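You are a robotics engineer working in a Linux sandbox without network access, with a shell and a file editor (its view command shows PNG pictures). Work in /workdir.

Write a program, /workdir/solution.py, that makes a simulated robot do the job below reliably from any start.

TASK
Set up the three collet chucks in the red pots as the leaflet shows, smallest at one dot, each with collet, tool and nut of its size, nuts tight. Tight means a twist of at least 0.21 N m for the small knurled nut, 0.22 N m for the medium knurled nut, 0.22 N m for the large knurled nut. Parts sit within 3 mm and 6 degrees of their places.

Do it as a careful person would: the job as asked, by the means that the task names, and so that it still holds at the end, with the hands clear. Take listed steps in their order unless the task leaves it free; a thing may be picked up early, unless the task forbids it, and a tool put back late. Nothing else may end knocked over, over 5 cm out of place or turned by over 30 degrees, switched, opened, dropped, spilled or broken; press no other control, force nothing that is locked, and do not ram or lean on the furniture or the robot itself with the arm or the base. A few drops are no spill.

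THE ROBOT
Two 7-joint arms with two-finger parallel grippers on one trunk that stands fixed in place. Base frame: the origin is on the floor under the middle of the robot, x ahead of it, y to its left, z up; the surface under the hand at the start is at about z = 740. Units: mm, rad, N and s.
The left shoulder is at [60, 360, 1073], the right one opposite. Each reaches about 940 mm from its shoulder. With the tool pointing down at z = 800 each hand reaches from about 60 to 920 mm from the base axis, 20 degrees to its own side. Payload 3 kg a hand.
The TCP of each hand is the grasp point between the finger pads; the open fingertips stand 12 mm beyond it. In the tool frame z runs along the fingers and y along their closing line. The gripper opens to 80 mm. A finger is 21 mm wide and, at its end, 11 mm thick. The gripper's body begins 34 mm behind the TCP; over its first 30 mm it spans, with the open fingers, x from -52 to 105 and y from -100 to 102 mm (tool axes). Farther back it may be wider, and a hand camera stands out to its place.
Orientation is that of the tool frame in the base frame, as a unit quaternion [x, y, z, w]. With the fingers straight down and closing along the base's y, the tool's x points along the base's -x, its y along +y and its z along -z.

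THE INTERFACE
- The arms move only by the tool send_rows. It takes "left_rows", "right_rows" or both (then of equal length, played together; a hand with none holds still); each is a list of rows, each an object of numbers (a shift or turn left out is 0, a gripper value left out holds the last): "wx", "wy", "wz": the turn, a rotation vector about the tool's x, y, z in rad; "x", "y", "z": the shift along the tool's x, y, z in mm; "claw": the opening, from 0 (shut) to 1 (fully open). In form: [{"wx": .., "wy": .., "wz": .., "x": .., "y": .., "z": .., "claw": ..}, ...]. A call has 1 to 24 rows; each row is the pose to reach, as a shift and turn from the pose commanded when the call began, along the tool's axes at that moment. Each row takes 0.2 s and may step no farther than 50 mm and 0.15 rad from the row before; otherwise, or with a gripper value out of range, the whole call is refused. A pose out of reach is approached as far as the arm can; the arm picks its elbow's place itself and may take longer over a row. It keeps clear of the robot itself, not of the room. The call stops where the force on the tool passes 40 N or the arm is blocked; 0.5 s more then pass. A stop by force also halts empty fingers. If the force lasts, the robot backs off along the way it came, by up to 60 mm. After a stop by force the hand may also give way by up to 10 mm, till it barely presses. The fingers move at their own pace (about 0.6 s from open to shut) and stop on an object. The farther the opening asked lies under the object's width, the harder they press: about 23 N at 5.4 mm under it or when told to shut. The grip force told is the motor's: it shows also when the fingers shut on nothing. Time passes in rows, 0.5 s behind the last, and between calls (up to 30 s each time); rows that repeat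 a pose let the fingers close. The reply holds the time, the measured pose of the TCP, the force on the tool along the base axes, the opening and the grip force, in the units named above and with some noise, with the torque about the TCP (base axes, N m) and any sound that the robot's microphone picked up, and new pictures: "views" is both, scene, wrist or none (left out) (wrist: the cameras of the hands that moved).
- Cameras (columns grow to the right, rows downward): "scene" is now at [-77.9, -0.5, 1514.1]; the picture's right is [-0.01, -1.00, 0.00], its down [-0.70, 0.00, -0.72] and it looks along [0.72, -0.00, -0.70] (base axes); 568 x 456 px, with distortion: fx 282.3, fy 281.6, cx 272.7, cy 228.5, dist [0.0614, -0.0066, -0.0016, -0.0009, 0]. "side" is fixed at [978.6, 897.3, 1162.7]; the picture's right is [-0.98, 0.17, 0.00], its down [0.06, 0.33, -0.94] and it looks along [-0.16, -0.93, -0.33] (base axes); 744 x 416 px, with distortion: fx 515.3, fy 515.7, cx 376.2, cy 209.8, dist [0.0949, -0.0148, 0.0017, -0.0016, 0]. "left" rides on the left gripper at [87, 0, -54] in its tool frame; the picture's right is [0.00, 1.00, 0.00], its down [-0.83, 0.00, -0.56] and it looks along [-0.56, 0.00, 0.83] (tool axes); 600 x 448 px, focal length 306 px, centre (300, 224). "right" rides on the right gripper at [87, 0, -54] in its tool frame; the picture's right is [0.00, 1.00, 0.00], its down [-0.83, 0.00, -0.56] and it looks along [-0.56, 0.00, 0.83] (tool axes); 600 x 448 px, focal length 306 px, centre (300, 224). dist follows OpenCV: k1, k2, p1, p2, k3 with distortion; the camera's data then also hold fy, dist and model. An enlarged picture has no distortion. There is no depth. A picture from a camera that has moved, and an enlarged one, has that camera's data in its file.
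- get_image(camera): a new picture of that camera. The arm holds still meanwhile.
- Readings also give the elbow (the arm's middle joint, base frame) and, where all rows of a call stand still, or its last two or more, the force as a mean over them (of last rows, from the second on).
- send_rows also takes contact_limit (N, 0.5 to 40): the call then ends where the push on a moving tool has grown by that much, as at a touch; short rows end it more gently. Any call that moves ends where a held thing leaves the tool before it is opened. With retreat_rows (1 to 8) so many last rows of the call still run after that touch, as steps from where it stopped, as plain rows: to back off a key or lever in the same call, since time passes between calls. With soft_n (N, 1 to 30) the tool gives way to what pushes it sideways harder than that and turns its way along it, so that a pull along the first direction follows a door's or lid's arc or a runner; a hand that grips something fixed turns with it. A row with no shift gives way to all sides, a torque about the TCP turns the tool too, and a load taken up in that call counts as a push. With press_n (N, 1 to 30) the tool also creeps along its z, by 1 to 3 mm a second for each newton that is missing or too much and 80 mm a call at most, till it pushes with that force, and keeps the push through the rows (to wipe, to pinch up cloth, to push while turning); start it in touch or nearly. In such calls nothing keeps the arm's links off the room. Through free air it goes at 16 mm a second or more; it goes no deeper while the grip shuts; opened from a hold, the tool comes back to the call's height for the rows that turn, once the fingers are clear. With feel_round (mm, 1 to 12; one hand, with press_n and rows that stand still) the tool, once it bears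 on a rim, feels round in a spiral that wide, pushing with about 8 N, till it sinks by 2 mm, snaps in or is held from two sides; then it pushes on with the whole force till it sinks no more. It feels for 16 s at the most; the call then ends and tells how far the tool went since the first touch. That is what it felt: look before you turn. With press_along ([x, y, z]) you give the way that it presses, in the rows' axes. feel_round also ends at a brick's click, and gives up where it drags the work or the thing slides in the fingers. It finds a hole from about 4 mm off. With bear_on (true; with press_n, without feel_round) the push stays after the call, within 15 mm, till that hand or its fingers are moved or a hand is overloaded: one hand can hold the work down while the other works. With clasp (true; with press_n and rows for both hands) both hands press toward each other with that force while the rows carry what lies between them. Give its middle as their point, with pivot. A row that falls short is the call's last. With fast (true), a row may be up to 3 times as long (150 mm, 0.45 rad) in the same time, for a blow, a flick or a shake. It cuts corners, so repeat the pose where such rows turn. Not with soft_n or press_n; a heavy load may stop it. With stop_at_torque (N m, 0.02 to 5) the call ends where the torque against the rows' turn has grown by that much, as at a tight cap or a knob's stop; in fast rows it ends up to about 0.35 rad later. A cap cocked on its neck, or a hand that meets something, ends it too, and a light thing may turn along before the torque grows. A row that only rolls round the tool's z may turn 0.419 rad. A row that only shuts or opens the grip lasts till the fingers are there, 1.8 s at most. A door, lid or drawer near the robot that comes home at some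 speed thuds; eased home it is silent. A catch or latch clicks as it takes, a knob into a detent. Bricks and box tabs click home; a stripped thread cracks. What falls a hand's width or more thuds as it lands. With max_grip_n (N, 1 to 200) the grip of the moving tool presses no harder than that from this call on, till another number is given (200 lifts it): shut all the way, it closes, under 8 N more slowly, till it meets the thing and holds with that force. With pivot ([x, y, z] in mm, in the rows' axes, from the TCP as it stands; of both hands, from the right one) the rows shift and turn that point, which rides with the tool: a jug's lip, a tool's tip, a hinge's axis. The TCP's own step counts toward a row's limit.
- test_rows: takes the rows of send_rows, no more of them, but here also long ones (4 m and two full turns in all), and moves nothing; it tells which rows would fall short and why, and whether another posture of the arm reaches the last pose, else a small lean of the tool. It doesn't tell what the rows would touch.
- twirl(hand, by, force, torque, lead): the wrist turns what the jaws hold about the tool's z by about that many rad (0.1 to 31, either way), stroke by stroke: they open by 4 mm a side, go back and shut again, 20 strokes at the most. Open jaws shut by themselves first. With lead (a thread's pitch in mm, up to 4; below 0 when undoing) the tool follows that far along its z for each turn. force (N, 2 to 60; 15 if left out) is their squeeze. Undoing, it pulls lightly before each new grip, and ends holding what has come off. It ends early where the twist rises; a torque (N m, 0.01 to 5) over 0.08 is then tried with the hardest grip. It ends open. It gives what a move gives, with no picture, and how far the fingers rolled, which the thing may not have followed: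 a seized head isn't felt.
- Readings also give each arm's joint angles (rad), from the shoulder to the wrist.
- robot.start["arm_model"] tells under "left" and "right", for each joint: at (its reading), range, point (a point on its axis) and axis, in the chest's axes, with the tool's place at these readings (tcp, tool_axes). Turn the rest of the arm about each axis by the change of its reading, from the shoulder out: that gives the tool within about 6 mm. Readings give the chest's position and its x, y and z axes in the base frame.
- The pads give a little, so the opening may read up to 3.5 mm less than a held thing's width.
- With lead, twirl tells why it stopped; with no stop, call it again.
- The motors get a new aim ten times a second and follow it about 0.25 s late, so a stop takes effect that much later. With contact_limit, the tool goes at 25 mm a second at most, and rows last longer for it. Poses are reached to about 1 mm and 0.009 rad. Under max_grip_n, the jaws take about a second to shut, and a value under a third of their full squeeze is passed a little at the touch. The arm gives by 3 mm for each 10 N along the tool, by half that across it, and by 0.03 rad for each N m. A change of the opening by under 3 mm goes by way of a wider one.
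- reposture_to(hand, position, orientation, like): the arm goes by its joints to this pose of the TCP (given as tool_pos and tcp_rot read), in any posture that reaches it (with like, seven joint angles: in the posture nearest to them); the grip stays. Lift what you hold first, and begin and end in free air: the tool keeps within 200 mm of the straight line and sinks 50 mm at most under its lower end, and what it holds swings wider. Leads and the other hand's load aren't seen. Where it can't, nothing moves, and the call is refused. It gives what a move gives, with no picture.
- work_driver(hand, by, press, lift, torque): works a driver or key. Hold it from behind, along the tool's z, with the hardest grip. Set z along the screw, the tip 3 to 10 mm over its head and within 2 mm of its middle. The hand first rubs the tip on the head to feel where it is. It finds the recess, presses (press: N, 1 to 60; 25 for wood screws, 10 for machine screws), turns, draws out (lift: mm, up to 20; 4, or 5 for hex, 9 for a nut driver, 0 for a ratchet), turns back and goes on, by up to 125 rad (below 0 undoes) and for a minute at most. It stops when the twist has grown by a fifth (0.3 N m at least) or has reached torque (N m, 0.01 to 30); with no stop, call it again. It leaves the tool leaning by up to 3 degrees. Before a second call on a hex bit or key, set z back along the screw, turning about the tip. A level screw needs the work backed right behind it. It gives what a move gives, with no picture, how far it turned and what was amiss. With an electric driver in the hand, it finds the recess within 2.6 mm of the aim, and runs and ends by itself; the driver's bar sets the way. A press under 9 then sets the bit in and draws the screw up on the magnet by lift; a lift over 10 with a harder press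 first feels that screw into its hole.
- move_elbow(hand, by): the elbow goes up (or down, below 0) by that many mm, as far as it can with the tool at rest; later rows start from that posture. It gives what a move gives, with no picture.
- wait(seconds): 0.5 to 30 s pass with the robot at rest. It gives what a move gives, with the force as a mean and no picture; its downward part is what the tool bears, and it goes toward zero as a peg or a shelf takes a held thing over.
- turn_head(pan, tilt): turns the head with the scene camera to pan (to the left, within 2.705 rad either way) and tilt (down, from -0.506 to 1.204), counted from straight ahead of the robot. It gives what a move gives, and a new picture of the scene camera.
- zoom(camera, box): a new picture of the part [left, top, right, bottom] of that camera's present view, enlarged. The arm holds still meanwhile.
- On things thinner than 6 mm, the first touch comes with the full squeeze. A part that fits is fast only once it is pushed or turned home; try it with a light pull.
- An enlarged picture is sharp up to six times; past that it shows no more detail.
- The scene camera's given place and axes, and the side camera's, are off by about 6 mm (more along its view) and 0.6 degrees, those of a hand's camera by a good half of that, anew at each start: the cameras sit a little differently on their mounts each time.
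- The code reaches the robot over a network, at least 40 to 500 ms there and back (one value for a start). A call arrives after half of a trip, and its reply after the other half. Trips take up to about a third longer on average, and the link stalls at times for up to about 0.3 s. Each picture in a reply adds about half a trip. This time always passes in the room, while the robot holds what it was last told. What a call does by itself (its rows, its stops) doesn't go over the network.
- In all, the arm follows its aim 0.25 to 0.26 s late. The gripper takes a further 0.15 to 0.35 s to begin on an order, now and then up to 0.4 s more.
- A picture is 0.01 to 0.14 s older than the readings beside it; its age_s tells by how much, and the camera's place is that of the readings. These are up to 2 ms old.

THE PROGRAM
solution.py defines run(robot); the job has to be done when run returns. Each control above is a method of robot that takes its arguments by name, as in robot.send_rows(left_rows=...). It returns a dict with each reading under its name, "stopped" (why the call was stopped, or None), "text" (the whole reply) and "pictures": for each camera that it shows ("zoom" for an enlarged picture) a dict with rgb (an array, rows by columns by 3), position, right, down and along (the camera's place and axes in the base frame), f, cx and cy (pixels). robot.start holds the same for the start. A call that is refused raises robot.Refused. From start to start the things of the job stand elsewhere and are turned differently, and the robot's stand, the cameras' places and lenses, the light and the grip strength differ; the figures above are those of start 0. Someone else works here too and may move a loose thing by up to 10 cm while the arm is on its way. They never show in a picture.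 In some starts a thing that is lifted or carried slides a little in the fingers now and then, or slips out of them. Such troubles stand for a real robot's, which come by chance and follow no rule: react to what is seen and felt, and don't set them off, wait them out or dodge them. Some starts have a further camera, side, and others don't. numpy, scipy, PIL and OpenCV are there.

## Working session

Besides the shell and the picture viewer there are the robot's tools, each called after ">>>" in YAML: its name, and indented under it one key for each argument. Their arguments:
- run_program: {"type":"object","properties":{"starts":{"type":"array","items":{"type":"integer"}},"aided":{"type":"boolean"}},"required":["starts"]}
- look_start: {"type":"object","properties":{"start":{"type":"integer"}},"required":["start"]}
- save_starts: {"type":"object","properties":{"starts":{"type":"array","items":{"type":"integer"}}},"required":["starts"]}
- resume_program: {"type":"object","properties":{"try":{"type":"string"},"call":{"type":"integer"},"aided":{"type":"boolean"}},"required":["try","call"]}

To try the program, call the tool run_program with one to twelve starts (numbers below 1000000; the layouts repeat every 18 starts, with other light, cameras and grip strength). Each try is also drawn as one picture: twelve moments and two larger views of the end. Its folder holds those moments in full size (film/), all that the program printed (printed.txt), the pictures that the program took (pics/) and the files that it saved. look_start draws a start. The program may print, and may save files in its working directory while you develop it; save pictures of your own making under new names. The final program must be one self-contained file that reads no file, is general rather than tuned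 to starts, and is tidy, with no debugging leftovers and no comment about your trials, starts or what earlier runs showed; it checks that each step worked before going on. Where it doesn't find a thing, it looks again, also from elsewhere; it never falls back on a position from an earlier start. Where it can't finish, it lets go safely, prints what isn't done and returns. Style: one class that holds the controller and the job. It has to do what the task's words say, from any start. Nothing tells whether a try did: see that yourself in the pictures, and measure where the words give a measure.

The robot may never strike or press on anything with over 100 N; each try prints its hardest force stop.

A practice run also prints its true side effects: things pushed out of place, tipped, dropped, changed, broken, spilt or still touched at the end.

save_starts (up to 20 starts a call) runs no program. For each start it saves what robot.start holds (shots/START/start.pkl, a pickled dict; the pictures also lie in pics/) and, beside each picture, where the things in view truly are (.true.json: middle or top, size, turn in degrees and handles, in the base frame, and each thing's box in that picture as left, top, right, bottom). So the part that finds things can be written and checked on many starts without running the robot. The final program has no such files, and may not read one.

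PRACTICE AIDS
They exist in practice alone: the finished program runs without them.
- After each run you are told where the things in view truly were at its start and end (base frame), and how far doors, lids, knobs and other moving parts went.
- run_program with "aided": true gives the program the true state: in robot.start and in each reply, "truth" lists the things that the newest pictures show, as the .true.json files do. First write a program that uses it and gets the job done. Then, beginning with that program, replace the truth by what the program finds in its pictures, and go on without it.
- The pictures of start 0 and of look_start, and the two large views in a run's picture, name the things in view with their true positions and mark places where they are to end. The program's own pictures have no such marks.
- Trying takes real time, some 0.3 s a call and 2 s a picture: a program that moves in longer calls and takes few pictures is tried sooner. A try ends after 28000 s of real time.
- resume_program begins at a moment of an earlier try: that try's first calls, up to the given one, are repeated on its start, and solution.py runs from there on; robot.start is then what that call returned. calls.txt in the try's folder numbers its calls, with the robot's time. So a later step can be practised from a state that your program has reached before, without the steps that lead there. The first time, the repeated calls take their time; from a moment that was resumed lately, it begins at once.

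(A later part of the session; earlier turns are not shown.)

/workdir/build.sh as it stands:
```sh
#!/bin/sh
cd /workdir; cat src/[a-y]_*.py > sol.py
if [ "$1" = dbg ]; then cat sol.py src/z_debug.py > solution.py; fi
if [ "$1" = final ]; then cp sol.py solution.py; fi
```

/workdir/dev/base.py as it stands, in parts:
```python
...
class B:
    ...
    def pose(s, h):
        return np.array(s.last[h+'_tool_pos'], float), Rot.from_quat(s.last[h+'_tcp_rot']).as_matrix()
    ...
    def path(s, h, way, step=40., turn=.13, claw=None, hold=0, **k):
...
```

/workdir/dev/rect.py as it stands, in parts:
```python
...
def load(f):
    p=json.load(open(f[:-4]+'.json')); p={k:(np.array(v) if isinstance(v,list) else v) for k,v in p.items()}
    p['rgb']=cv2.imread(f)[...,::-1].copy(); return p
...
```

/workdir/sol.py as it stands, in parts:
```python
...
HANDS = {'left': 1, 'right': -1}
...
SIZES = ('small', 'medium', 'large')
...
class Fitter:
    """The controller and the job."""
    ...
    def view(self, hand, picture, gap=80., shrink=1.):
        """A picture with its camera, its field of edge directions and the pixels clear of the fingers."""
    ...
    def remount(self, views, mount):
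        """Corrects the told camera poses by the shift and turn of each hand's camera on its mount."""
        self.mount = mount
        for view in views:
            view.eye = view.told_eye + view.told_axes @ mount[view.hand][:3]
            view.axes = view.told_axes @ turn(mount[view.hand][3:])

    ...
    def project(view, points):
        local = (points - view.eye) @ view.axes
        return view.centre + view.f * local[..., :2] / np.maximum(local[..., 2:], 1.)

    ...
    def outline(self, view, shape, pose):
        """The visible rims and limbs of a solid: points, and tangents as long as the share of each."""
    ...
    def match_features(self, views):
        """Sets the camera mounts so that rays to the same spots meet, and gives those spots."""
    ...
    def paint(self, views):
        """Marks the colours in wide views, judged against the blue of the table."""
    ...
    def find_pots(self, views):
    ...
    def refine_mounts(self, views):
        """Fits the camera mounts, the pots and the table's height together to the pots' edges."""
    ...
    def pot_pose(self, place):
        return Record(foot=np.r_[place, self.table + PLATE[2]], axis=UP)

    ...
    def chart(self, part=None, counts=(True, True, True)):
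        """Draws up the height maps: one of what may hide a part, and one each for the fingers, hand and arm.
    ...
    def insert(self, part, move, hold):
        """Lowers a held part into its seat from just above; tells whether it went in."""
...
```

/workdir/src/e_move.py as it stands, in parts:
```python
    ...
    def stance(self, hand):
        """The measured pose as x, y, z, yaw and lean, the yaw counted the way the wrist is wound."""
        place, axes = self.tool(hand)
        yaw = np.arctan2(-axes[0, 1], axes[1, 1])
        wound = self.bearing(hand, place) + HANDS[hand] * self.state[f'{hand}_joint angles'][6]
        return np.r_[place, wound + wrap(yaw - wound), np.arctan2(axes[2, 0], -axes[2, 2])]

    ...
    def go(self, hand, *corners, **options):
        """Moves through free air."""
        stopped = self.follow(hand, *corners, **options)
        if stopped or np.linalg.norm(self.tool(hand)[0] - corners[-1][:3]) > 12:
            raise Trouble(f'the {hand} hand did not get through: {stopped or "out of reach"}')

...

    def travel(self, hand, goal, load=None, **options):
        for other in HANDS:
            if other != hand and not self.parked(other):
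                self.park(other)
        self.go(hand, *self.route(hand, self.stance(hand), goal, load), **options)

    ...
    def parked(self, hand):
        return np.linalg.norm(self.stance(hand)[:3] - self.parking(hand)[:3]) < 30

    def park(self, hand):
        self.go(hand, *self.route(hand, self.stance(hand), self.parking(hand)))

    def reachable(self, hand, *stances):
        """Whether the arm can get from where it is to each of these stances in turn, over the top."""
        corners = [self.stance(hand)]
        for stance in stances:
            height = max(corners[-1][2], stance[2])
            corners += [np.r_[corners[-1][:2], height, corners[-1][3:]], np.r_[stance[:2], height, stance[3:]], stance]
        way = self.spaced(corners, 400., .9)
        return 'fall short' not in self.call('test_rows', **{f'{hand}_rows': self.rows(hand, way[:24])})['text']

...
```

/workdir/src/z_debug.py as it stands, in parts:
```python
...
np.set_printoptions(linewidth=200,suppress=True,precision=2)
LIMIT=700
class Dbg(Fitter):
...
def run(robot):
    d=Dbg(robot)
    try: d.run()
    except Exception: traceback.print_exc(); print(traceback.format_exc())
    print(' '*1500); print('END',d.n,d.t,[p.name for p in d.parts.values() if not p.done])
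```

View /workdir/runs/011_start1/film.png

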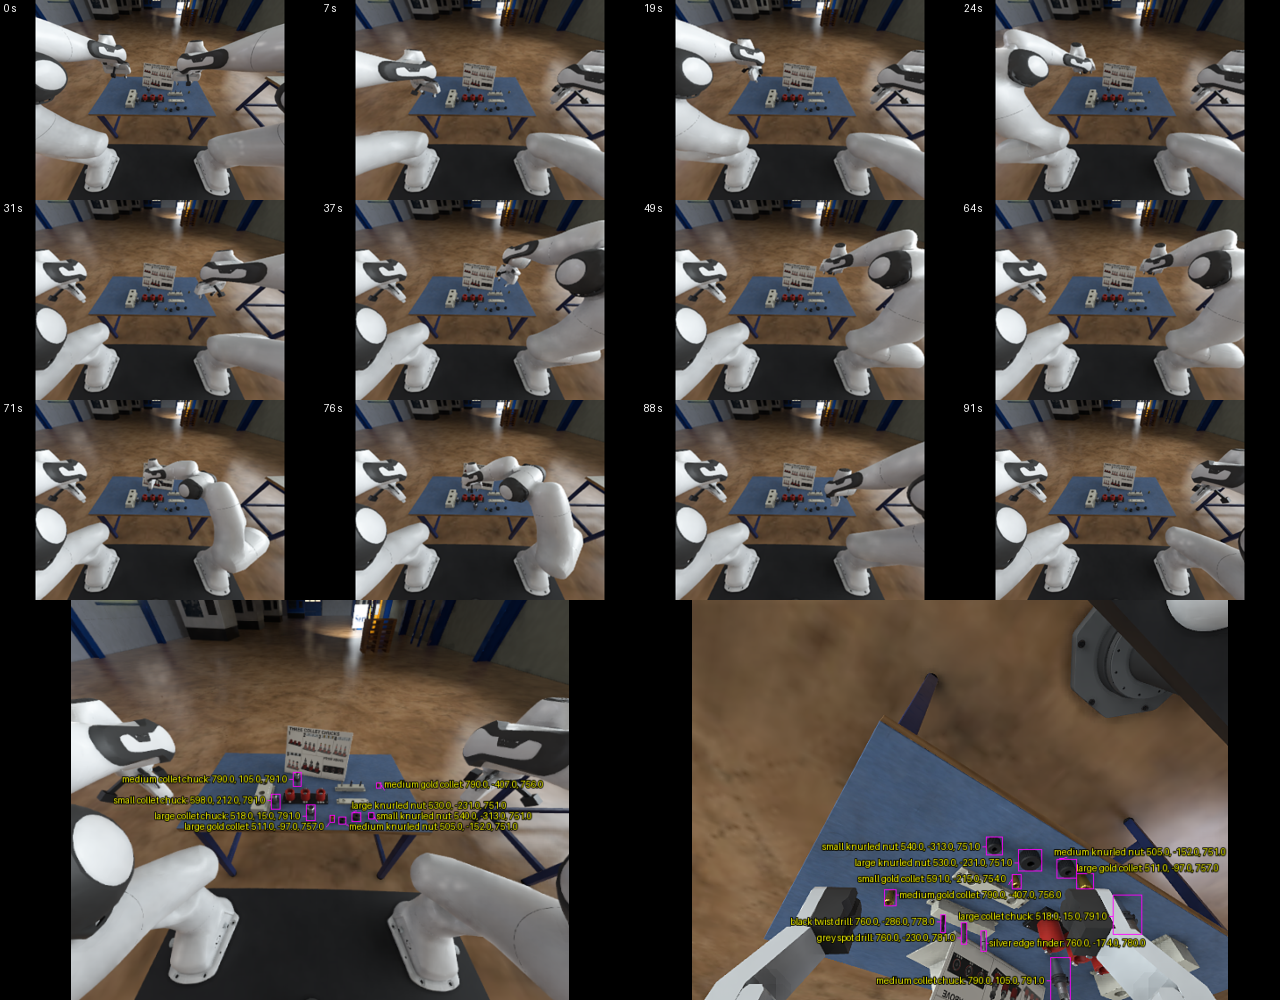

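```bash
cd /workdir && python3 - <<'E'
import re
p='src/e_move.py'; s=open(p).read()
s=s.replace('''    def travel(self, hand, goal, load=None, **options):
        for other in HANDS:
            if other != hand and not self.parked(other):
                self.park(other)
        self.go(''','''    def make_way(self, hand):
        for other in HANDS:
            if other != hand and not self.parked(other):
                self.park(other)

    def travel(self, hand, goal, load=None, **options):
        self.make_way(hand)
        self.go(''')
s=s.replace('''over the top."""
        corners = [self.stance(hand)]''','''over the top."""
        self.make_way(hand)
        corners = [self.stance(hand)]''')
open(p,'w').write(s)
p='src/z_debug.py'; s=open(p).read()
s=s.replace("' '*1500","' '*2100").replace('LIMIT=700','LIMIT=900')
s=s.replace("print('END',d.n,d.t,[p.name for p in d.parts.values() if not p.done])","print('END',d.n,d.t,''.join('+' if p.done else '-' for p in d.parts.values()))")
open(p,'w').write(s)
E
./build.sh dbg
```

```text
(no output)
```

>>> run_program:
  starts: [1,3,4,9]
  aided: true

```text
start 1: the program ran to its end; ended at 900 s after 579 calls; force stops 0; side effects: none; picture: runs/012_start1/film.png
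truly, at the start (base frame, mm): small collet chuck middle [598.0, 212.0, 791.0], turned -50.0 degrees; small gold collet middle [591.0, -215.0, 754.0], turned -178.0 degrees; black twist drill middle [760.0, -286.0, 778.0], turned -90.0 degrees; medium collet chuck middle [790.0, 105.0, 791.0], turned -112.0 degrees; medium gold collet middle [790.0, -407.0, 756.0], turned -130.0 degrees; silver edge finder middle [760.0, -174.0, 780.0], turned -50.0 degrees; large collet chuck middle [518.0, 15.0, 791.0], turned 88.0 degrees; large gold collet middle [511.0, -97.0, 757.0], turned 169.0 degrees; grey spot drill middle [760.0, -230.0, 781.0], turned -10.0 degrees; small knurled nut middle [540.0, -313.0, 751.0], turned 72.0 degrees; medium knurled nut middle [505.0, -152.0, 751.0], turned -60.0 degrees; large knurled nut middle [530.0, -231.0, 751.0], turned -63.0 degrees
truly, at the end (base frame, mm): small collet chuck middle [670.0, 50.0, 805.0], turned -90.0 degrees; small gold collet middle [591.0, -215.0, 754.0], turned -178.0 degrees; black twist drill middle [760.0, -286.0, 778.0], turned -90.0 degrees; medium collet chuck middle [670.0, 140.0, 805.0], turned -89.0 degrees; medium gold collet middle [790.0, -407.0, 756.0], turned -130.0 degrees; silver edge finder middle [760.0, -174.0, 780.0], turned -50.0 degrees; large collet chuck middle [670.0, -40.0, 805.0], turned 89.0 degrees; large gold collet middle [511.0, -97.0, 757.0], turned 169.0 degrees; grey spot drill middle [760.0, -230.0, 781.0], turned -10.0 degrees; small knurled nut middle [540.0, -313.0, 751.0], turned 72.0 degrees; medium knurled nut middle [505.0, -152.0, 751.0], turned -60.0 degrees; large knurled nut middle [530.0, -231.0, 751.0], turned -63.0 degrees; leaflet middle [975.0,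 -19.0, 873.0], turned -103.0 degrees
)
  File "solution.py", line 787, in follow
    stopped = self.call('send_rows', **{f'{hand}_rows': rows}, **options)['stopped']
              ~~~~~~~~~^^^^^^^^^^^^^^^^^^^^^^^^^^^^^^^^^^^^^^^^^^^^^^^^^^
  File "solution.py", line 1264, in call
    if s.t>LIMIT: raise RuntimeError('time limit')
                  ^^^^^^^^^^^^^^^^^^^^^^^^^^^^^^^^
RuntimeError: time limit

                                                                                                                                                                                                                                                                                                                                                                                                                                                                                                                                                                                                                                                                                                                                                                                                                                                                                                                                                                                                                                                                                                                                                                                                                                                                                                                                                                                                                                                                                                                                                                                                                                                                                                                                                                                                                                                                                                                                                                                                                                                                      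                                                                                                              
END 579 900.1 ------------

start 3: the program ran to its end; ended at 902 s after 570 calls; force stops 0; side effects: none; picture: runs/012_start3/film.png
truly, at the start (base frame, mm): small collet chuck middle [749.0, 29.0, 791.0], turned -92.0 degrees; small gold collet middle [632.0, -239.0, 754.0], turned -29.0 degrees; black twist drill middle [710.0, -336.0, 778.0], turned -90.0 degrees; medium collet chuck middle [801.0, 163.0, 791.0], turned 19.0 degrees; medium gold collet middle [658.0, -335.0, 756.0], turned -157.0 degrees; silver edge finder middle [710.0, -224.0, 780.0], turned -50.0 degrees; large collet chuck middle [576.0, 151.0, 791.0], turned 87.0 degrees; large gold collet middle [719.0, -142.0, 757.0], turned 166.0 degrees; grey spot drill middle [710.0, -280.0, 781.0], turned -10.0 degrees; small knurled nut middle [518.0, -388.0, 751.0], turned -79.0 degrees; medium knurled nut middle [485.0, -61.0, 751.0], turned 178.0 degrees; large knurled nut middle [532.0, -313.0, 751.0], turned -70.0 degrees; leaflet middle [984.0, 31.0, 873.0], turned -94.0 degrees
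truly, at the end (base frame, mm): small collet chuck middle [620.0, 90.0, 805.0], turned -91.0 degrees; small gold collet middle [632.0, -239.0, 754.0], turned -29.0 degrees; black twist drill middle [710.0, -336.0, 778.0], turned -90.0 degrees; medium collet chuck middle [620.0, 0.0, 805.0], turned -89.0 degrees; medium gold collet middle [658.0, -335.0, 756.0], turned -157.0 degrees; silver edge finder middle [710.0, -224.0, 780.0], turned -50.0 degrees; large collet chuck middle [620.0, -90.0, 805.0], turned 91.0 degrees; large gold collet middle [719.0, -142.0, 757.0], turned 166.0 degrees; grey spot drill middle [710.0, -280.0, 781.0], turned -10.0 degrees; small knurled nut middle [518.0, -388.0, 751.0], turned -79.0 degrees; medium knurled nut middle [485.0, -61.0, 751.0], turned 178.0 degrees; large knurled nut middle [532.0, -313.0, 751.0], turned -70.0 degrees; leaflet middle [984.0, 31.0, 873.0], turned -94.0 degrees
call('zoom', camera=hand, box=[round(v) for v in (*pixel - half, *pixel + half)])['pictures']['zoom']
              ~~~~~~~~~^^^^^^^^^^^^^^^^^^^^^^^^^^^^^^^^^^^^^^^^^^^^^^^^^^^^^^^^^^^^^^^^^^^^^^^^^^^^^
  File "solution.py", line 1264, in call
    if s.t>LIMIT: raise RuntimeError('time limit')
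                  ^^^^^^^^^^^^^^^^^^^^^^^^^^^^^^^^
RuntimeError: time limit

                                                                                                                                                                                                                                                                                                                                                                                                                                                                                                                                                                                                                                                                                                                                                                                                                                                                                                                                                                                                                                                                                                                                                                                                                                                                                                                                                                                                                                                                                                                                                                                                                                                                                                                                                                                                                                                                                                                                                                                                                                                                                                                                                                                    
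END 570 901.6 ++----------

start 4: the program ran to its end; ended at 903 s after 359 calls; force stops 0; side effects: none; picture: runs/012_start4/film.png
truly, at the start (base frame, mm): small collet chuck middle [629.0, 294.0, 791.0], turned 173.0 degrees; small gold collet middle [701.0, -322.0, 754.0], turned 36.0 degrees; black twist drill middle [660.0, -386.0, 778.0], turned -90.0 degrees; medium collet chuck middle [656.0, 139.0, 791.0], turned 143.0 degrees; medium gold collet middle [584.0, -379.0, 756.0], turned -18.0 degrees; silver edge finder middle [660.0, -274.0, 780.0], turned -50.0 degrees; large collet chuck middle [402.0, 81.0, 791.0], turned -126.0 degrees; large gold collet middle [662.0, -169.0, 757.0], turned -19.0 degrees; grey spot drill middle [660.0, -330.0, 781.0], turned -10.0 degrees; small knurled nut middle [487.0, -450.0, 751.0], turned -173.0 degrees; medium knurled nut middle [412.0, -208.0, 751.0], turned -145.0 degrees; large knurled nut middle [431.0, -352.0, 751.0], turned -159.0 degrees; leaflet middle [815.0, -53.0, 873.0], turned -89.0 degrees
truly, at the end (base frame, mm): small collet chuck middle [629.0, 294.0, 791.0], turned 173.0 degrees; small gold collet middle [701.0, -322.0, 754.0], turned 36.0 degrees; black twist drill middle [660.0, -386.0, 778.0], turned -90.0 degrees; medium collet chuck middle [657.0, 138.0, 791.0], turned 144.0 degrees; medium gold collet middle [584.0, -379.0, 756.0], turned -18.0 degrees; silver edge finder middle [660.0, -274.0, 780.0], turned -50.0 degrees; large collet chuck middle [402.0, 81.0, 791.0], turned -126.0 degrees; large gold collet middle [662.0, -169.0, 757.0], turned -19.0 degrees; grey spot drill middle [660.0, -330.0, 781.0], turned -10.0 degrees; small knurled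 nut middle [487.0, -450.0, 751.0], turned -173.0 degrees; medium knurled nut middle [412.0, -208.0, 751.0], turned -145.0 degrees; large knurled nut middle [431.0, -352.0, 751.0], turned -159.0 degrees; leaflet middle [815.0, -53.0, 873.0], turned -89.0 degrees
)
  File "solution.py", line 787, in follow
    stopped = self.call('send_rows', **{f'{hand}_rows': rows}, **options)['stopped']
              ~~~~~~~~~^^^^^^^^^^^^^^^^^^^^^^^^^^^^^^^^^^^^^^^^^^^^^^^^^^
  File "solution.py", line 1264, in call
    if s.t>LIMIT: raise RuntimeError('time limit')
                  ^^^^^^^^^^^^^^^^^^^^^^^^^^^^^^^^
RuntimeError: time limit

                                                                                                                                                                                                                                                                                                                                                                                                                                                                                                                                                                                                                                                                                                                                                                                                                                                                                                                                                                                                                                                                                                                                                                                                                                                                                                                                                                                                                                                                                                                                                                                                                                                                                                                                                                                                                                     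                                                                                                                                                                                                                                                                                                                                               
END 359 903.1 ------------

start 9: the program ran to its end; ended at 901 s after 607 calls; force stops 0; side effects: none; picture: runs/012_start9/film.png
truly, at the start (base frame, mm): small collet chuck middle [580.0, 476.0, 791.0], turned 127.0 degrees; small gold collet middle [514.0, -182.0, 754.0], turned -147.0 degrees; black twist drill middle [660.0, -236.0, 778.0], turned -90.0 degrees; medium collet chuck middle [706.0, 444.0, 791.0], turned 26.0 degrees; medium gold collet middle [601.0, -265.0, 756.0], turned -164.0 degrees; silver edge finder middle [660.0, -124.0, 780.0], turned -50.0 degrees; large collet chuck middle [469.0, 449.0, 791.0], turned -92.0 degrees; large gold collet middle [495.0, -114.0, 757.0], turned 148.0 degrees; grey spot drill middle [660.0, -180.0, 781.0], turned -10.0 degrees; small knurled nut middle [404.0, -310.0, 751.0], turned -168.0 degrees; medium knurled nut middle [393.0, 58.0, 751.0], turned 92.0 degrees; large knurled nut middle [408.0, -207.0, 751.0], turned 34.0 degrees; leaflet middle [911.0, 46.0, 873.0], turned -79.0 degrees
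truly, at the end (base frame, mm): small collet chuck middle [570.0, 190.0, 805.0], turned 89.0 degrees; small gold collet middle [514.0, -182.0, 754.0], turned -147.0 degrees; black twist drill middle [660.0, -236.0, 778.0], turned -90.0 degrees; medium collet chuck middle [570.0, 99.0, 805.0], turned 90.0 degrees; medium gold collet middle [601.0, -265.0, 756.0], turned -164.0 degrees; silver edge finder middle [660.0, -124.0, 780.0], turned -50.0 degrees; large collet chuck middle [570.0, 10.0, 805.0], turned -91.0 degrees; large gold collet middle [495.0, -114.0, 757.0], turned 148.0 degrees; grey spot drill middle [660.0, -180.0, 781.0], turned -10.0 degrees; small knurled nut middle [404.0, -310.0, 751.0], turned -168.0 degrees; medium knurled nut middle [393.0, 58.0, 751.0], turned 92.0 degrees; large knurled nut middle [408.0, -207.0, 751.0], turned 34.0 degrees; leaflet middle [911.0, 46.0, 873.0], turned -79.0 degrees
call('zoom', camera=hand, box=[round(v) for v in (*pixel - half, *pixel + half)])['pictures']['zoom']
              ~~~~~~~~~^^^^^^^^^^^^^^^^^^^^^^^^^^^^^^^^^^^^^^^^^^^^^^^^^^^^^^^^^^^^^^^^^^^^^^^^^^^^^
  File "solution.py", line 1264, in call
    if s.t>LIMIT: raise RuntimeError('time limit')
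                  ^^^^^^^^^^^^^^^^^^^^^^^^^^^^^^^^
RuntimeError: time limit

                                                                                                                                                                                                                                                                                                                                                                                                                                                                                                                                                                                                                                                                                                                                                                                                                                                                                                                                                                                                                                                                                                                                                                                                                                                                                                                                                                                                                                                                                                                                                                                                                                                                                                                                                                                                                                                                                                                                                                                                                                                                                                                                                                                    
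END 607 900.5 ------------
```

```bash
cd /workdir; cut -c1-200 runs/012_start1/printed.txt | head -70
```

```text
[30 49s] spots to(760,-286)69 to(760,-230)64 co(790,-406)33 co(514,-100)4 to(760,-174)-21 nu(540,-312)-23 nu(530,-228)-63 co(630,-586)-70 co(590,-214)-96 co(456,382)-103 ch(786,106)-106 nu(506,-152)-1
[37 74s] TEST right hand would fall short: row 5, 6 (row 5: joint 7 at its end (1 is at the shoulder); short by 1.0 mm and 1.763 rad; another posture of the arm rea
[38 74s] TEST right hand would fall short: row 5, 6 (row 5: joint 7 at its end (1 is at the shoulder); short by 1.0 mm and 2.025 rad; another posture of the arm rea
[62 114s] pre [670.26  49.65 669.83 139.71 670.07 -40.39] 751.0953482737605 [-2.16 -2.57 -4.25  0.29  0.29  0.27] [-0.47 -2.63 -4.74  0.1  -0.12 -0.44]
[62 114s] cal [669.91  49.74 669.95 139.84 669.94 -40.48] 743.5492266252285 [-2.64 -2.23 -5.01  0.28  0.35  0.33] [-0.5  -2.56 -4.8   0.1  -0.11 -0.44]
[69 123s] insp chuck [786. 106. 809.] 0:0.23/14 1:0.28/40 2:0.14/-35 cpu 4.0
[69 123s]  = medium chuck [789.93 105.38 792.23] tilt 0.3 m 0.28 ERR [-0.1  0.4  1.2] ttilt 0 slots 156.5 true 158.0
[76 136s] insp chuck [518.  16. 809.] 0:0.18/-11 2:0.21/6 cpu 3.6
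[76 136s]  = large chuck [519.47  16.6  794.75] tilt 0.0 m 0.21 ERR [1.5 1.6 3.7] ttilt 0 slots 139.6 true 178.0
[83 148s] insp chuck [600. 214. 809.] 0:0.22/9 cpu 5.1
[83 148s]  = small chuck [596.51 211.8  794.75] tilt 0.0 m 0.22 ERR [-1.5 -0.2  3.7] ttilt 0 slots 38.8 true 40.0
[84 148s] PLAN small chuck left 85.0 [596.51 211.8  831.8   -2.73   0.  ] [669.91  49.74 845.8   -3.4    0.  ] 38.0 38.0 cost 0.6 cpu 2.1
the small chuck is no longer where it was; trying again
[94 167s] insp chuck [597. 212. 802.] 0:0.19/-5 cpu 5.5
[123 218s] spots nu(528,-224)658 nu(504,-152)516 nu(540,-314)420 co(512,-98)385 ch(598,210)276 ch(602,214)224 co(790,-408)204 co(590,-216)147 to(760,-230)122 to(760,-286)102 to(760,-174)31 nu(530,-240
[129 232s] insp chuck [598. 210. 802.] 0:0.35/68 cpu 5.7
[129 232s]  = small chuck [597.66 211.72 792.65] tilt 0.4 m 0.35 ERR [-0.3 -0.3  1.7] ttilt 0 slots 37.1 true 40.0
[132 247s] PLAN medium chuck left 85.0 [790.08 105.48 829.28  -0.67   0.  ] [669.95 139.84 845.8   -0.26   0.  ] 41.0 41.0 cost 1.0 cpu 1.7
[139 259s]  took 24.7 [-0.38 -0.18  0.62 -0.   -0.  ] [ 0.74  0.   88.86] [-0.01  0.   -1.  ]
[142 262s]  hold dead [669.18 138.77 877.03] tilt 0.3 m 0.00 ERR [ 0.2 -0.2  1. ] ttilt 0
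[142 262s]       kept [669.26 138.74 876.97] tilt 0.4 m 0.29 ERR [ 0.3 -0.3  1. ] ttilt 0
[142 262s]       slid [669.94 138.41 876.01] tilt 0.3 m 0.41 ERR [ 0.9 -0.6  0. ] ttilt 0
[147 269s]    send_rows  stopped in row 11 (left hand): the force on the to [670.4, 139.9, 849.5] [0.7, -0.3, -3.3] 24.7 opped in row 11 (left hand): the force on the tool changed by as much as was as
[147 269s]  let go at [670.4  139.9  849.5   -0.26  -0.01]
[156 279s] insp chuck [670. 140. 816.] 1:0.33/59 cpu 6.0
[156 279s]  = medium chuck [670.28 140.03 804.45] tilt 0.9 m 0.33 ERR [ 0.3  0.  -0.6] ttilt 0 slots -0.2 true 179.0
[157 279s] PLAN large chuck left 85.0 [519.47  16.6  831.8   -2.8    0.  ] [669.94 -40.48 845.8   -2.09   0.  ] 48.0 48.0 cost 0.5 cpu 2.7
[163 296s]  took 31.6 [ 0.93 -0.5   0.   -0.    0.  ] [-1.04  0.   88.25] [ 0.  0. -1.]
[166 300s]  hold dead [670.69 -39.35 874.45] tilt 0.4 m 0.00 ERR [0.7 1.7 3.5] ttilt 0
[166 300s]       kept [670.7 -39.3 874.4] tilt 0.4 m 0.20 ERR [0.7 1.7 3.4] ttilt 0
[166 300s]       slid [669.16 -41.1  870.  ] tilt 0.5 m 0.46 ERR [-0.8 -0.1 -1. ] ttilt 0
[170 306s]    send_rows  stopped in row 11 (left hand): the force on the to [672.3, -38.6, 853.3] [-0.2, -0.4, -3.1] 31.6 opped in row 11 (left hand): the force on the tool changed by as much as was a
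[170 306s]  let go at [672.3  -38.6  853.3   -2.09   0.  ]
[179 316s] insp chuck [670. -40. 816.] 2:0.35/75 cpu 6.1
[179 316s]  = large chuck [671.22 -40.99 812.79] tilt 0.3 m 0.35 ERR [ 0.2  0.  -0.2] ttilt 0 slots 38.4 true 38.0
[180 316s] PLAN medium chuck left 85.0 [670.63 139.67 841.49   0.52   0.  ] [669.95 139.84 845.8    0.52   0.  ] 41.0 41.0 cost 0.0 cpu 1.6
[186 332s]  took 24.7 [-0.13 -0.17  1.21  0.01 -0.01] [ 0.7   0.   89.45] [-0.01  0.   -1.  ]
[189 334s]  let go at [669.2  139.5  844.1    0.53  -0.02]
[198 346s] insp chuck [670. 140. 816.] 1:0.34/63 cpu 5.7
[198 346s]  = medium chuck [669.99 140.05 805.43] tilt 0.3 m 0.34 ERR [-0.   0.1  0.4] ttilt 0 slots 1.7 true 0.0
[199 346s] PLAN large chuck left 85.0 [671.35 -41.09 849.84  -2.21   0.  ] [669.94 -40.48 845.8   -2.88   0.  ] 48.0 48.0 cost 0.1 cpu 1.9
[205 362s]  took 31.6 [-0.35 -0.21 -0.34 -0.   -0.01] [ 1.15  0.   87.9 ] [-0.01  0.   -1.  ]
[208 366s]  let go at [670.   -40.5  845.2   -2.88  -0.  ]
[217 378s] insp chuck [670. -40. 816.] 2:0.39/97 cpu 1.1
[217 378s]  = large chuck [670.06 -39.98 805.33] tilt 0.1 m 0.39 ERR [0.1 0.  0.3] ttilt 0 slots 179.4 true 0.0
[218 378s] PLAN medium chuck left 85.0 [670.15 140.1  842.48   0.29   0.  ] [669.95 139.84 845.8    0.26   0.  ] 41.0 41.0 cost 0.0 cpu 1.6
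[224 388s]  took 24.8 [-0.25  0.1  -0.28 -0.   -0.  ] [ 0.94  0.   87.97] [-0.01  0.   -1.  ]
[227 391s]  let go at [669.5  139.8  842.9    0.27  -0.01]
[236 402s] insp chuck [670. 140. 816.] 1:0.36/73 cpu 6.1
[236 402s]  = medium chuck [669.92 140.3  805.11] tilt 0.3 m 0.36 ERR [-0.1  0.3  0.1] ttilt 0 slots 177.3 true 179.0
[237 402s] PLAN large chuck left 85.0 [670.06 -40.04 842.38  -2.37   0.  ] [669.94 -40.48 845.8   -2.35   0.  ] 48.0 48.0 cost 0.0 cpu 1.8
[243 418s]  took 31.8 [ 0.24  0.64 -0.08  0.    0.  ] [-0.51  0.   88.17] [-0.  0. -1.]
[246 420s]  let go at [670.   -39.9  843.3   -2.36   0.  ]
[255 431s] insp chuck [670. -40. 816.] 2:0.38/89 cpu 1.2
[255 431s]  = large chuck [669.56 -39.8  805.71] tilt 0.5 m 0.38 ERR [-0.4  0.2  0.7] ttilt 0 slots 1.6 true 0.0
[256 431s] PLAN medium chuck left 85.0 [670.12 140.26 842.16   0.48   0.  ] [669.95 139.84 845.8    0.52   0.  ] 41.0 41.0 cost 0.0 cpu 1.7
[262 442s]  took 24.8 [-0.22 -0.56  0.84  0.   -0.  ] [ 0.15  0.   89.09] [-0.01  0.   -1.  ]
[265 444s]  let go at [669.6  139.9  844.1    0.52  -0.01]
[274 456s] insp chuck [670. 140. 816.] 1:0.31/49 cpu 6.1
[274 456s]  = medium chuck [670.36 140.09 805.24] tilt 0.1 m 0.31 ERR [0.4 0.1 0.2] ttilt 0 slots 2.1 true 1.0
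[275 456s] PLAN large chuck left 85.0 [669.72 -40.08 842.76  -2.07   0.  ] [669.94 -40.48 845.8   -2.09   0.  ] 48.0 48.0 cost 0.0 cpu 1.8
[281 472s]  took 32.1 [ 0.38 -0.32  0.34 -0.   -0.  ] [ 0.67  0.   88.58] [-0.01  0.   -1.  ]
[284 475s]  let go at [670.1  -40.3  843.3   -2.09  -0.  ]
[293 486s] insp chuck [670. -40. 816.] 2:0.42/112 cpu 1.1
[293 486s]  = large chuck [670.55 -39.62 805.54] tilt 0.3 m 0.42 ERR [0.6 0.4 0.5] ttilt 0 slots -0.3 true 179.0
[294 486s] PLAN small chuck left 85.0 [597.65 211.94 829.7    0.65   0.  ] [669.91  49.74 845.8    0.     0.  ] 38.0 38.0 cost 0.6 cpu 2.1
[300 498s]  took 21.5 [-0.55 -0.64 -0.1  -0.01  0.  ] [-0.36  0.   88.15] [-0.  0. -1.]
[303 501s]  hold dead [670.4   50.   874.86] tilt 0.5 m 0.00 ERR [0.4 0.  1.9] ttilt 0
[303 501s]       kept [670.44  49.99 874.81] tilt 0.5 m 0.29 ERR [ 0.4 -0.   1.8] ttilt 0
[303 501s]       slid [670.85  49.92 874.18] tilt 0.5 m 0.32 ERR [ 0.8 -0.1  1.2] ttilt 0
```

```bash
cd /workdir && cut -c1-200 runs/012_start4/printed.txt | head -48
```

```text
[30 65s] spots ch(400,76)93 co(662,-168)42 to(660,-327)38 to(660,-383)27 co(584,-376)-0 to(661,-271)-2 nu(486,-446)-11 co(750,564)-28 co(744,564)-28 co(746,564)-29 co(752,564)-29 co(748,564)-29 co(754
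[41 99s] TEST right hand would fall short: row 5, 6 (row 5: joint 2, 7 at its end (1 is at the shoulder); short by 0.0 mm and 1.431 rad; another posture of the arm 
[57 132s] TEST left hand would fall short: row 5, 6 (row 5: joint 7 at its end (1 is at the shoulder); short by 0.0 mm and 1.902 rad; another posture of the arm reac
[61 141s] pre [ 570.99   40.64  570.82  -50.15  570.44 -140.07] 750.2011782241836 [0.63 0.22 2.78 0.16 0.15 0.1 ] [ 0.61 -0.41  2.38  0.14 -0.4   0.27]
[61 141s] cal [ 570.46   40.21  570.47  -49.9   570.35 -139.8 ] 744.2721596023288 [ 0.28 -0.27  2.34  0.    0.19  0.13] [ 1.17  0.82  0.73  0.24 -0.48  0.17]
[68 155s] insp chuck [400.  76. 809.] 0:0.18/-9 1:0.21/3 2:0.17/-16 cpu 4.3
[68 155s]  = medium chuck [400.93  81.32 795.47] tilt 0.0 m 0.21 ERR [-255.1  -57.7    4.5] ttilt 0 slots 88.7 true 53.0
[75 173s] insp chuck [630. 294. 809.] 0:0.18/-11 2:0.11/-48 cpu 6.8
[82 192s] insp chuck [658. 132. 809.] 0:0.16/-20 2:0.11/-48 cpu 7.0
[89 211s] insp chuck [628. 290. 809.] 0:0.17/-16 2:0.12/-40 cpu 7.2
[96 230s] insp chuck [652. 144. 809.] 0:0.15/-23 2:0.11/-24 cpu 6.6
[103 250s] insp chuck [ 416. -208.  809.] 0:0.09/-48 2:0.09/-53 cpu 6.9
[110 269s] insp chuck [ 436. -348.  809.] 0:0.07/-59 2:0.08/-63 cpu 7.4
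[140 344s] spots co(662,-170)516 nu(412,-206)469 ch(654,142)300 ch(630,296)234 ch(628,290)213 co(584,-378)197 nu(488,-450)174 co(700,-322)101 nu(432,-342)67 to(660,-383)54 to(660,-327)52 to(661,-271)4
[146 361s] insp chuck [654. 142. 803.] 0:0.21/6 2:0.13/-41 cpu 6.8
[146 361s]  = small chuck [656.36 138.3  795.47] tilt 0.0 m 0.21 ERR [  27.4 -155.7    4.5] ttilt 0 slots 54.8 true 83.0
[155 390s] insp chuck [630. 296. 803.] 2:0.11/-50 cpu 6.1
[162 407s] insp chuck [628. 290. 803.] 2:0.11/-50 cpu 6.3
[169 426s] insp chuck [476. 198. 812.] 2:0.21/4 cpu 5.0
[169 426s]  = large chuck [482.41 188.72 782.37] tilt 78.0 m 0.21 ERR [ 80.4 107.7  -8.6] ttilt 0
[170 426s] PLAN small chuck left 85.0 [656.36 138.3  832.52  -2.45   0.  ] [570.46  40.21 846.52  -3.41   0.  ] 38.0 38.0 cost 0.4 cpu 2.6
the fingers closed to 24.9 mm on the small chuck; trying again
[187 465s] insp chuck [656. 138. 803.] 0:0.17/-13 cpu 5.2
[216 533s] spots co(662,-170)501 nu(412,-206)477 ch(656,140)320 ch(630,296)261 ch(628,290)235 co(584,-378)200 nu(488,-450)170 co(700,-322)125 nu(432,-342)70 to(660,-327)54 to(660,-383)53 to(661,-271)4
[222 550s] insp chuck [656. 140. 803.] 0:0.19/-3 cpu 5.3
[231 577s] insp chuck [630. 296. 803.] 0:0.17/-16 cpu 5.3
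[238 594s] insp chuck [628. 290. 803.] 0:0.16/-16 cpu 5.4
[245 611s] insp chuck [658. 130. 803.] 0:0.15/-24 cpu 5.2
[252 628s] insp chuck [644. 198. 812.] 0:0.25/9 cpu 4.0
[252 628s]  = small chuck [632.2  188.06 775.65] tilt 74.5 m 0.25 ERR [   3.2 -105.9  -15.4] ttilt 0
[253 628s] PLAN medium chuck left 85.0 [401.41  81.03 832.47  -0.55   0.17] [570.19 -50.39 846.47  -2.1    0.17] 41.0 41.0 cost 1.1 cpu 2.8
the fingers closed to 31.7 mm on the medium chuck; trying again
[272 670s] insp chuck [401.  81. 803.] 1:0.18/-8 cpu 4.3
[302 740s] spots co(662,-168)515 nu(412,-206)484 ch(404,86)356 nu(434,-344)341 ch(398,76)335 ch(630,296)252 ch(628,290)241 co(584,-378)183 nu(488,-450)163 co(702,-322)97 to(660,-327)64 to(660,-383)55 
[309 759s] insp chuck [404.  86. 803.] 1:0.18/-12 cpu 5.6
[316 776s] insp chuck [398.  76. 803.] 1:0.18/-11 cpu 5.6
[325 801s] insp chuck [630. 296. 803.] 1:0.14/-32 cpu 5.8
[332 818s] insp chuck [628. 290. 803.] 1:0.13/-34 cpu 5.2
[339 836s] insp chuck [560. 198. 812.] 1:0.18/-6 cpu 4.0
[346 853s] insp chuck [ 416. -208.  803.] 1:0.08/-53 cpu 5.5
[353 872s] insp chuck [ 434. -350.  803.] 1:0.07/-63 cpu 5.5
no way was found to grip the large chuck; trying again
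Traceback (most recent call last):
  File "solution.py", line 1227, in work
    self.advance(part)
    ~~~~~~~~~~~~^^^^^^
  File "solution.py", line 1189, in advance
    self.handle(part)
```

```bash
cd /workdir && cat > dev/lib.py <<'E'
import sys,glob,gzip,pickle,time,types,numpy as np,cv2
sys.path.insert(0,'/workdir'); sys.path.insert(0,'/workdir/dev')
import sol
from sol import *
np.set_printoptions(linewidth=200,suppress=True,precision=2)
NAMES={'chuck':['small collet chuck','medium collet chuck','large collet chuck'],'collet':[s+' gold collet' for s in SIZES],'tool':['black twist drill','silver edge finder','grey spot drill'],'nut':[s+' knurled nut' for s in SIZES]}
def ld(f): return pickle.load(gzip.open(f))
def new():
    return Fitter(types.SimpleNamespace(start={}))
def calib(run):
    d=ld(glob.glob(f'/workdir/runs/{run}/d*_calib.pkl.gz')[0]); F=new()
    F.mount,F.mount_weight=d['mount'],d['weight']
    for k in ('table','pots','holes','row','ground','bench','leaflet'): setattr(F,k,d[k])
    F.chart()
    return F,[F.view(*v) for v in d['views']],d
def stages(F,h,p,gap,spot):
    depth=(spot-np.array(p['position']))@np.array(p['along'])
    return [F.view(h,p,gap,max(p['f']/depth/q,1)) for q in (.8,1.6,3.4)]
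def crop(F,view,shape,pose,half=None,size=320,edges=False,pts=None):
    c=pose.foot+pose.axis*shape.length/2; eye,ax=view.eye,view.axes
    half=half or shape.length*.5+shape.radius*.7
    h=view.f*half/((c-eye)@ax[:,2]); u=F.project(view,c); k=size/(2*h)
    M=np.array([[k,0,size/2-k*u[0]],[0,k,size/2-k*u[1]]])
    src=view.rgb[...,::-1] if not edges else cv2.cvtColor((np.hypot(view.edges[...,0],view.edges[...,1])*255).clip(0,255).astype(np.uint8),cv2.COLOR_GRAY2BGR)
    im=cv2.warpAffine(np.ascontiguousarray(src),M,(size,size),flags=cv2.INTER_CUBIC)
    if not edges: im=(255*(im/255.)**.7).astype(np.uint8)
    if pts is not False:
        P=F.outline(view,shape,pose)[0] if pts is None else pts
        for q in F.project(view,P)*k+M[:,2]: cv2.circle(im,(int(q[0]*8),int(q[1]*8)),7,(0,255,0) if not edges else (0,0,255),-1,cv2.LINE_AA,3)
    return im
def sheet(ims,cols,f='/workdir/tmp/a.png'):
    ims=list(ims)
    while len(ims)%cols: ims.append(0*ims[0])
    cv2.imwrite(f,np.vstack([np.hstack(ims[i:i+cols]) for i in range(0,len(ims),cols)]))
E
cat > dev/u1.py <<'E'
from lib import *
for run in sys.argv[1:]:
    F,V,d=calib(run); F.mount={h:np.zeros(6) for h in HANDS}; F.table=740.; F.remount(V,F.mount)
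    sp=F.match_features(V[:12]); F.remount(V,F.mount)
    print(run,len(sp),np.histogram(sp[:,2],np.arange(725,780,3))[0])
    F.find_pots(V[:12] if F.paint(V[:12]) is None else 0)
    print(' pre',F.pots.ravel(),*[m*[1,1,1,57,57,57] for m in F.mount.values()])
    for i in range(2):
        F.refine_mounts(V); print(' cal',F.pots.ravel(),round(F.table,2),*[m*[1,1,1,57,57,57] for m in F.mount.values()])
ims=[crop(F,v,F.pot_shape,F.pot_pose(F.pots[1]),half=60,size=400) for v in V[12:]]
sheet(ims,4)
E
export OMP_NUM_THREADS=1 OPENBLAS_NUM_THREADS=1; cd dev; timeout 500 python3 u1.py 012_start1 012_start3 012_start9 012_start4; du -sh ../runs; df -h /workdir | tail -1
```

```text
012_start1 659 [  0   1   1   5  15  47  56  57 113  72   2   0  12   8  13  19   9   5]
 pre [670.57 139.54 670.35  49.52 670.22 -40.61] [-2.16 -2.57 -4.25  0.29  0.29  0.27] [-0.47 -2.63 -4.74  0.1  -0.12 -0.44]
 cal [670.11 139.84 670.02  49.69 669.94 -40.5 ] 743.19 [-2.45 -1.33 -5.22  0.41  0.33  0.34] [-0.55 -2.74 -4.69  0.09 -0.11 -0.41]
 cal [670.1  139.84 670.01  49.69 669.93 -40.5 ] 743.23 [-2.48 -1.28 -5.27  0.41  0.33  0.34] [-0.56 -2.72 -4.71  0.09 -0.1  -0.41]
012_start3 1035 [  0   2   1   7 137  83  75  65 102  45   8   6   7   7  19  23  31  28]
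 pre [620.89  90.17 620.73   0.09 620.36 -90.04] [ 0.94 -0.06  0.71  0.14  0.12  0.29] [ -0.14  -1.93 -10.47   0.12  -0.25  -0.1 ]
 cal [620.41  90.11 620.32   0.03 620.16 -89.92] 742.4 [ 1.06  0.4  -0.28  0.14  0.1   0.31] [ -0.17  -1.73 -10.67   0.14  -0.25  -0.07]
 cal [620.39  90.12 620.32   0.02 620.16 -89.93] 742.47 [ 1.06  0.44 -0.38  0.14  0.1   0.31] [ -0.18  -1.66 -10.72   0.15  -0.24  -0.07]
012_start9 986 [  1   3   4  18 161  64  48  76 130   9   8  12   6   3  21  18   5  11]
 pre [569.99 189.02 570.16  98.97 570.33   8.91] [ 0.73 -1.91 -8.45  0.34 -0.09  0.01] [ 3.02 -0.17 -1.61 -0.13  0.14 -0.01]
 cal [569.73 189.32 569.89  99.21 569.95   9.17] 742.93 [ 1.74 -1.62 -9.93  0.3  -0.23  0.05] [ 2.97  0.21 -4.41 -0.15  0.14 -0.1 ]
 cal [569.72 189.32 569.86  99.21 569.92   9.16] 742.98 [ 1.8  -1.58 -9.96  0.3  -0.24  0.05] [ 2.99  0.23 -4.52 -0.15  0.13 -0.11]
012_start4 765 [ 0  0  1  5 17 52 36 20 82 41  4  2  8  4  4  8 20 13]
 pre [ 570.6    38.94  570.7   -49.77  570.49 -140.14] [0.63 0.22 2.78 0.16 0.15 0.1 ] [ 0.61 -0.41  2.38  0.14 -0.4   0.27]
 cal [ 570.47   40.08  570.54  -49.91  570.46 -139.85] 744.28 [-0.23  0.47  1.86  0.09  0.26  0.16] [ 1.2   0.94  0.77  0.25 -0.49  0.15]
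 cal [ 570.47   40.17  570.53  -49.87  570.46 -139.78] 744.36 [-0.35  0.16  1.99  0.05  0.28  0.16] [ 1.22  1.07  0.62  0.26 -0.49  0.15]
574M	../runs
/dev/vda        252G  2.1G   80G   3% /
```

View /workdir/tmp/a.png

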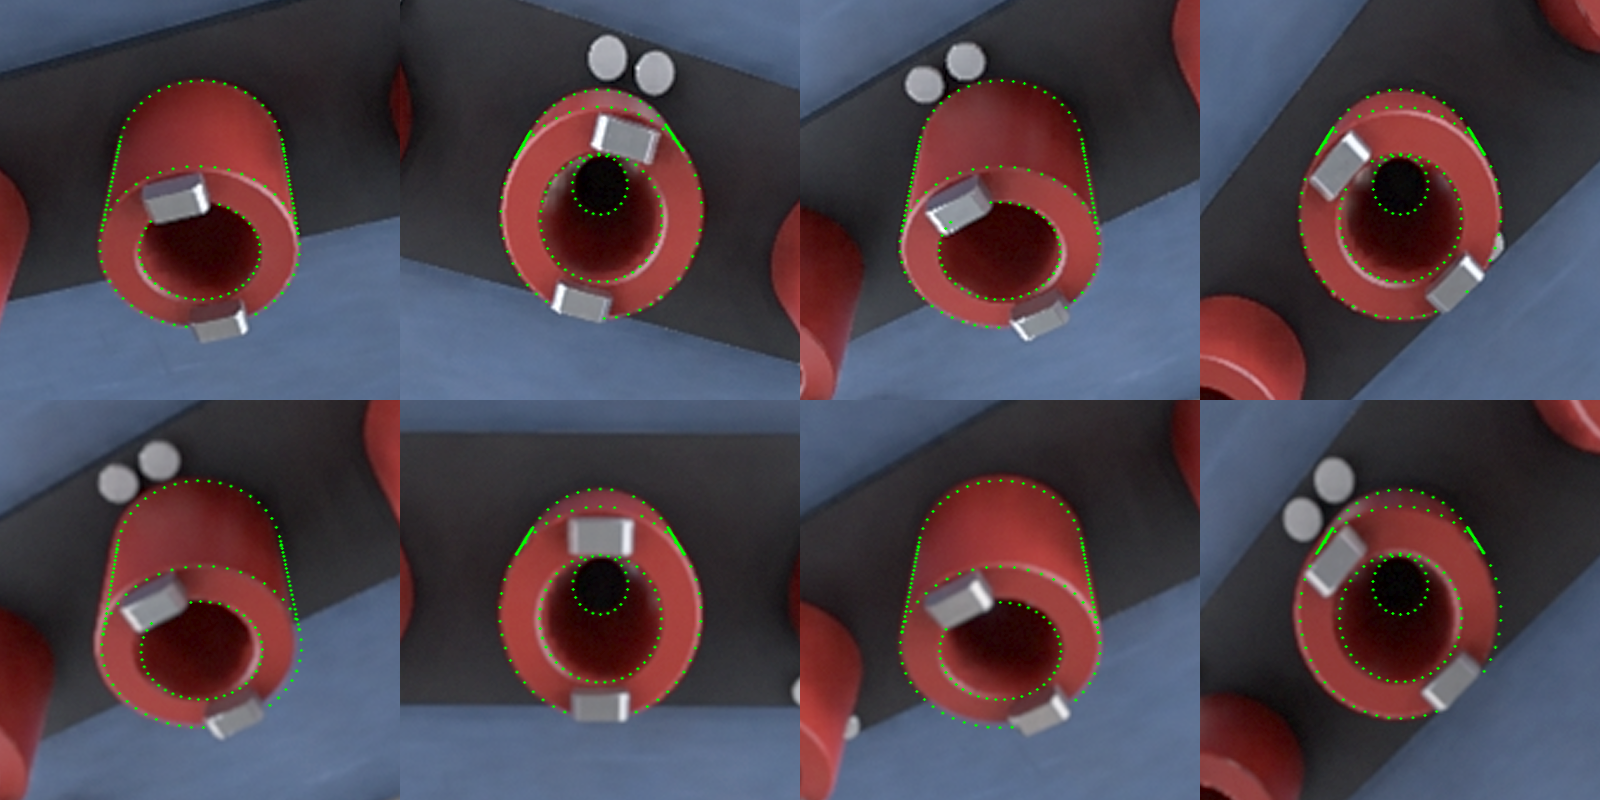

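```bash
cd /workdir/dev && export OMP_NUM_THREADS=1 && python3 - <<'E'
from lib import *
ims=[]
for f in ['012_start1/d156','012_start1/d179']:
    d=ld(glob.glob(f'/workdir/runs/{f}_insp*')[0])
    for h,p,g in d['shots']:
        print(h,p['f'],p['rgb'].shape,p['position'],p.get('age_s'),p['cx'],p['cy'],list(p))
        ims.append((255*(p['rgb'][...,::-1]/255.)**.7).astype(np.uint8))
sheet(ims,2)
E
```

```text
left 542.9 (448, 600, 3) [552.5 170.4 961.9] 0.037 300.0 170.7 ['position', 'right', 'down', 'along', 'f', 'cx', 'cy', 'age_s', 'rgb']
left 505.5 (448, 600, 3) [714.8 152.4 997.4] 0.036 297.5 370.2 ['position', 'right', 'down', 'along', 'f', 'cx', 'cy', 'age_s', 'rgb']
left 541.6 (448, 600, 3) [730.7  65.7 961. ] 0.051 298.2 168.2 ['position', 'right', 'down', 'along', 'f', 'cx', 'cy', 'age_s', 'rgb']
left 505.6 (448, 600, 3) [629.6 -63.4 997.2] 0.03 301.7 370.3 ['position', 'right', 'down', 'along', 'f', 'cx', 'cy', 'age_s', 'rgb']
```

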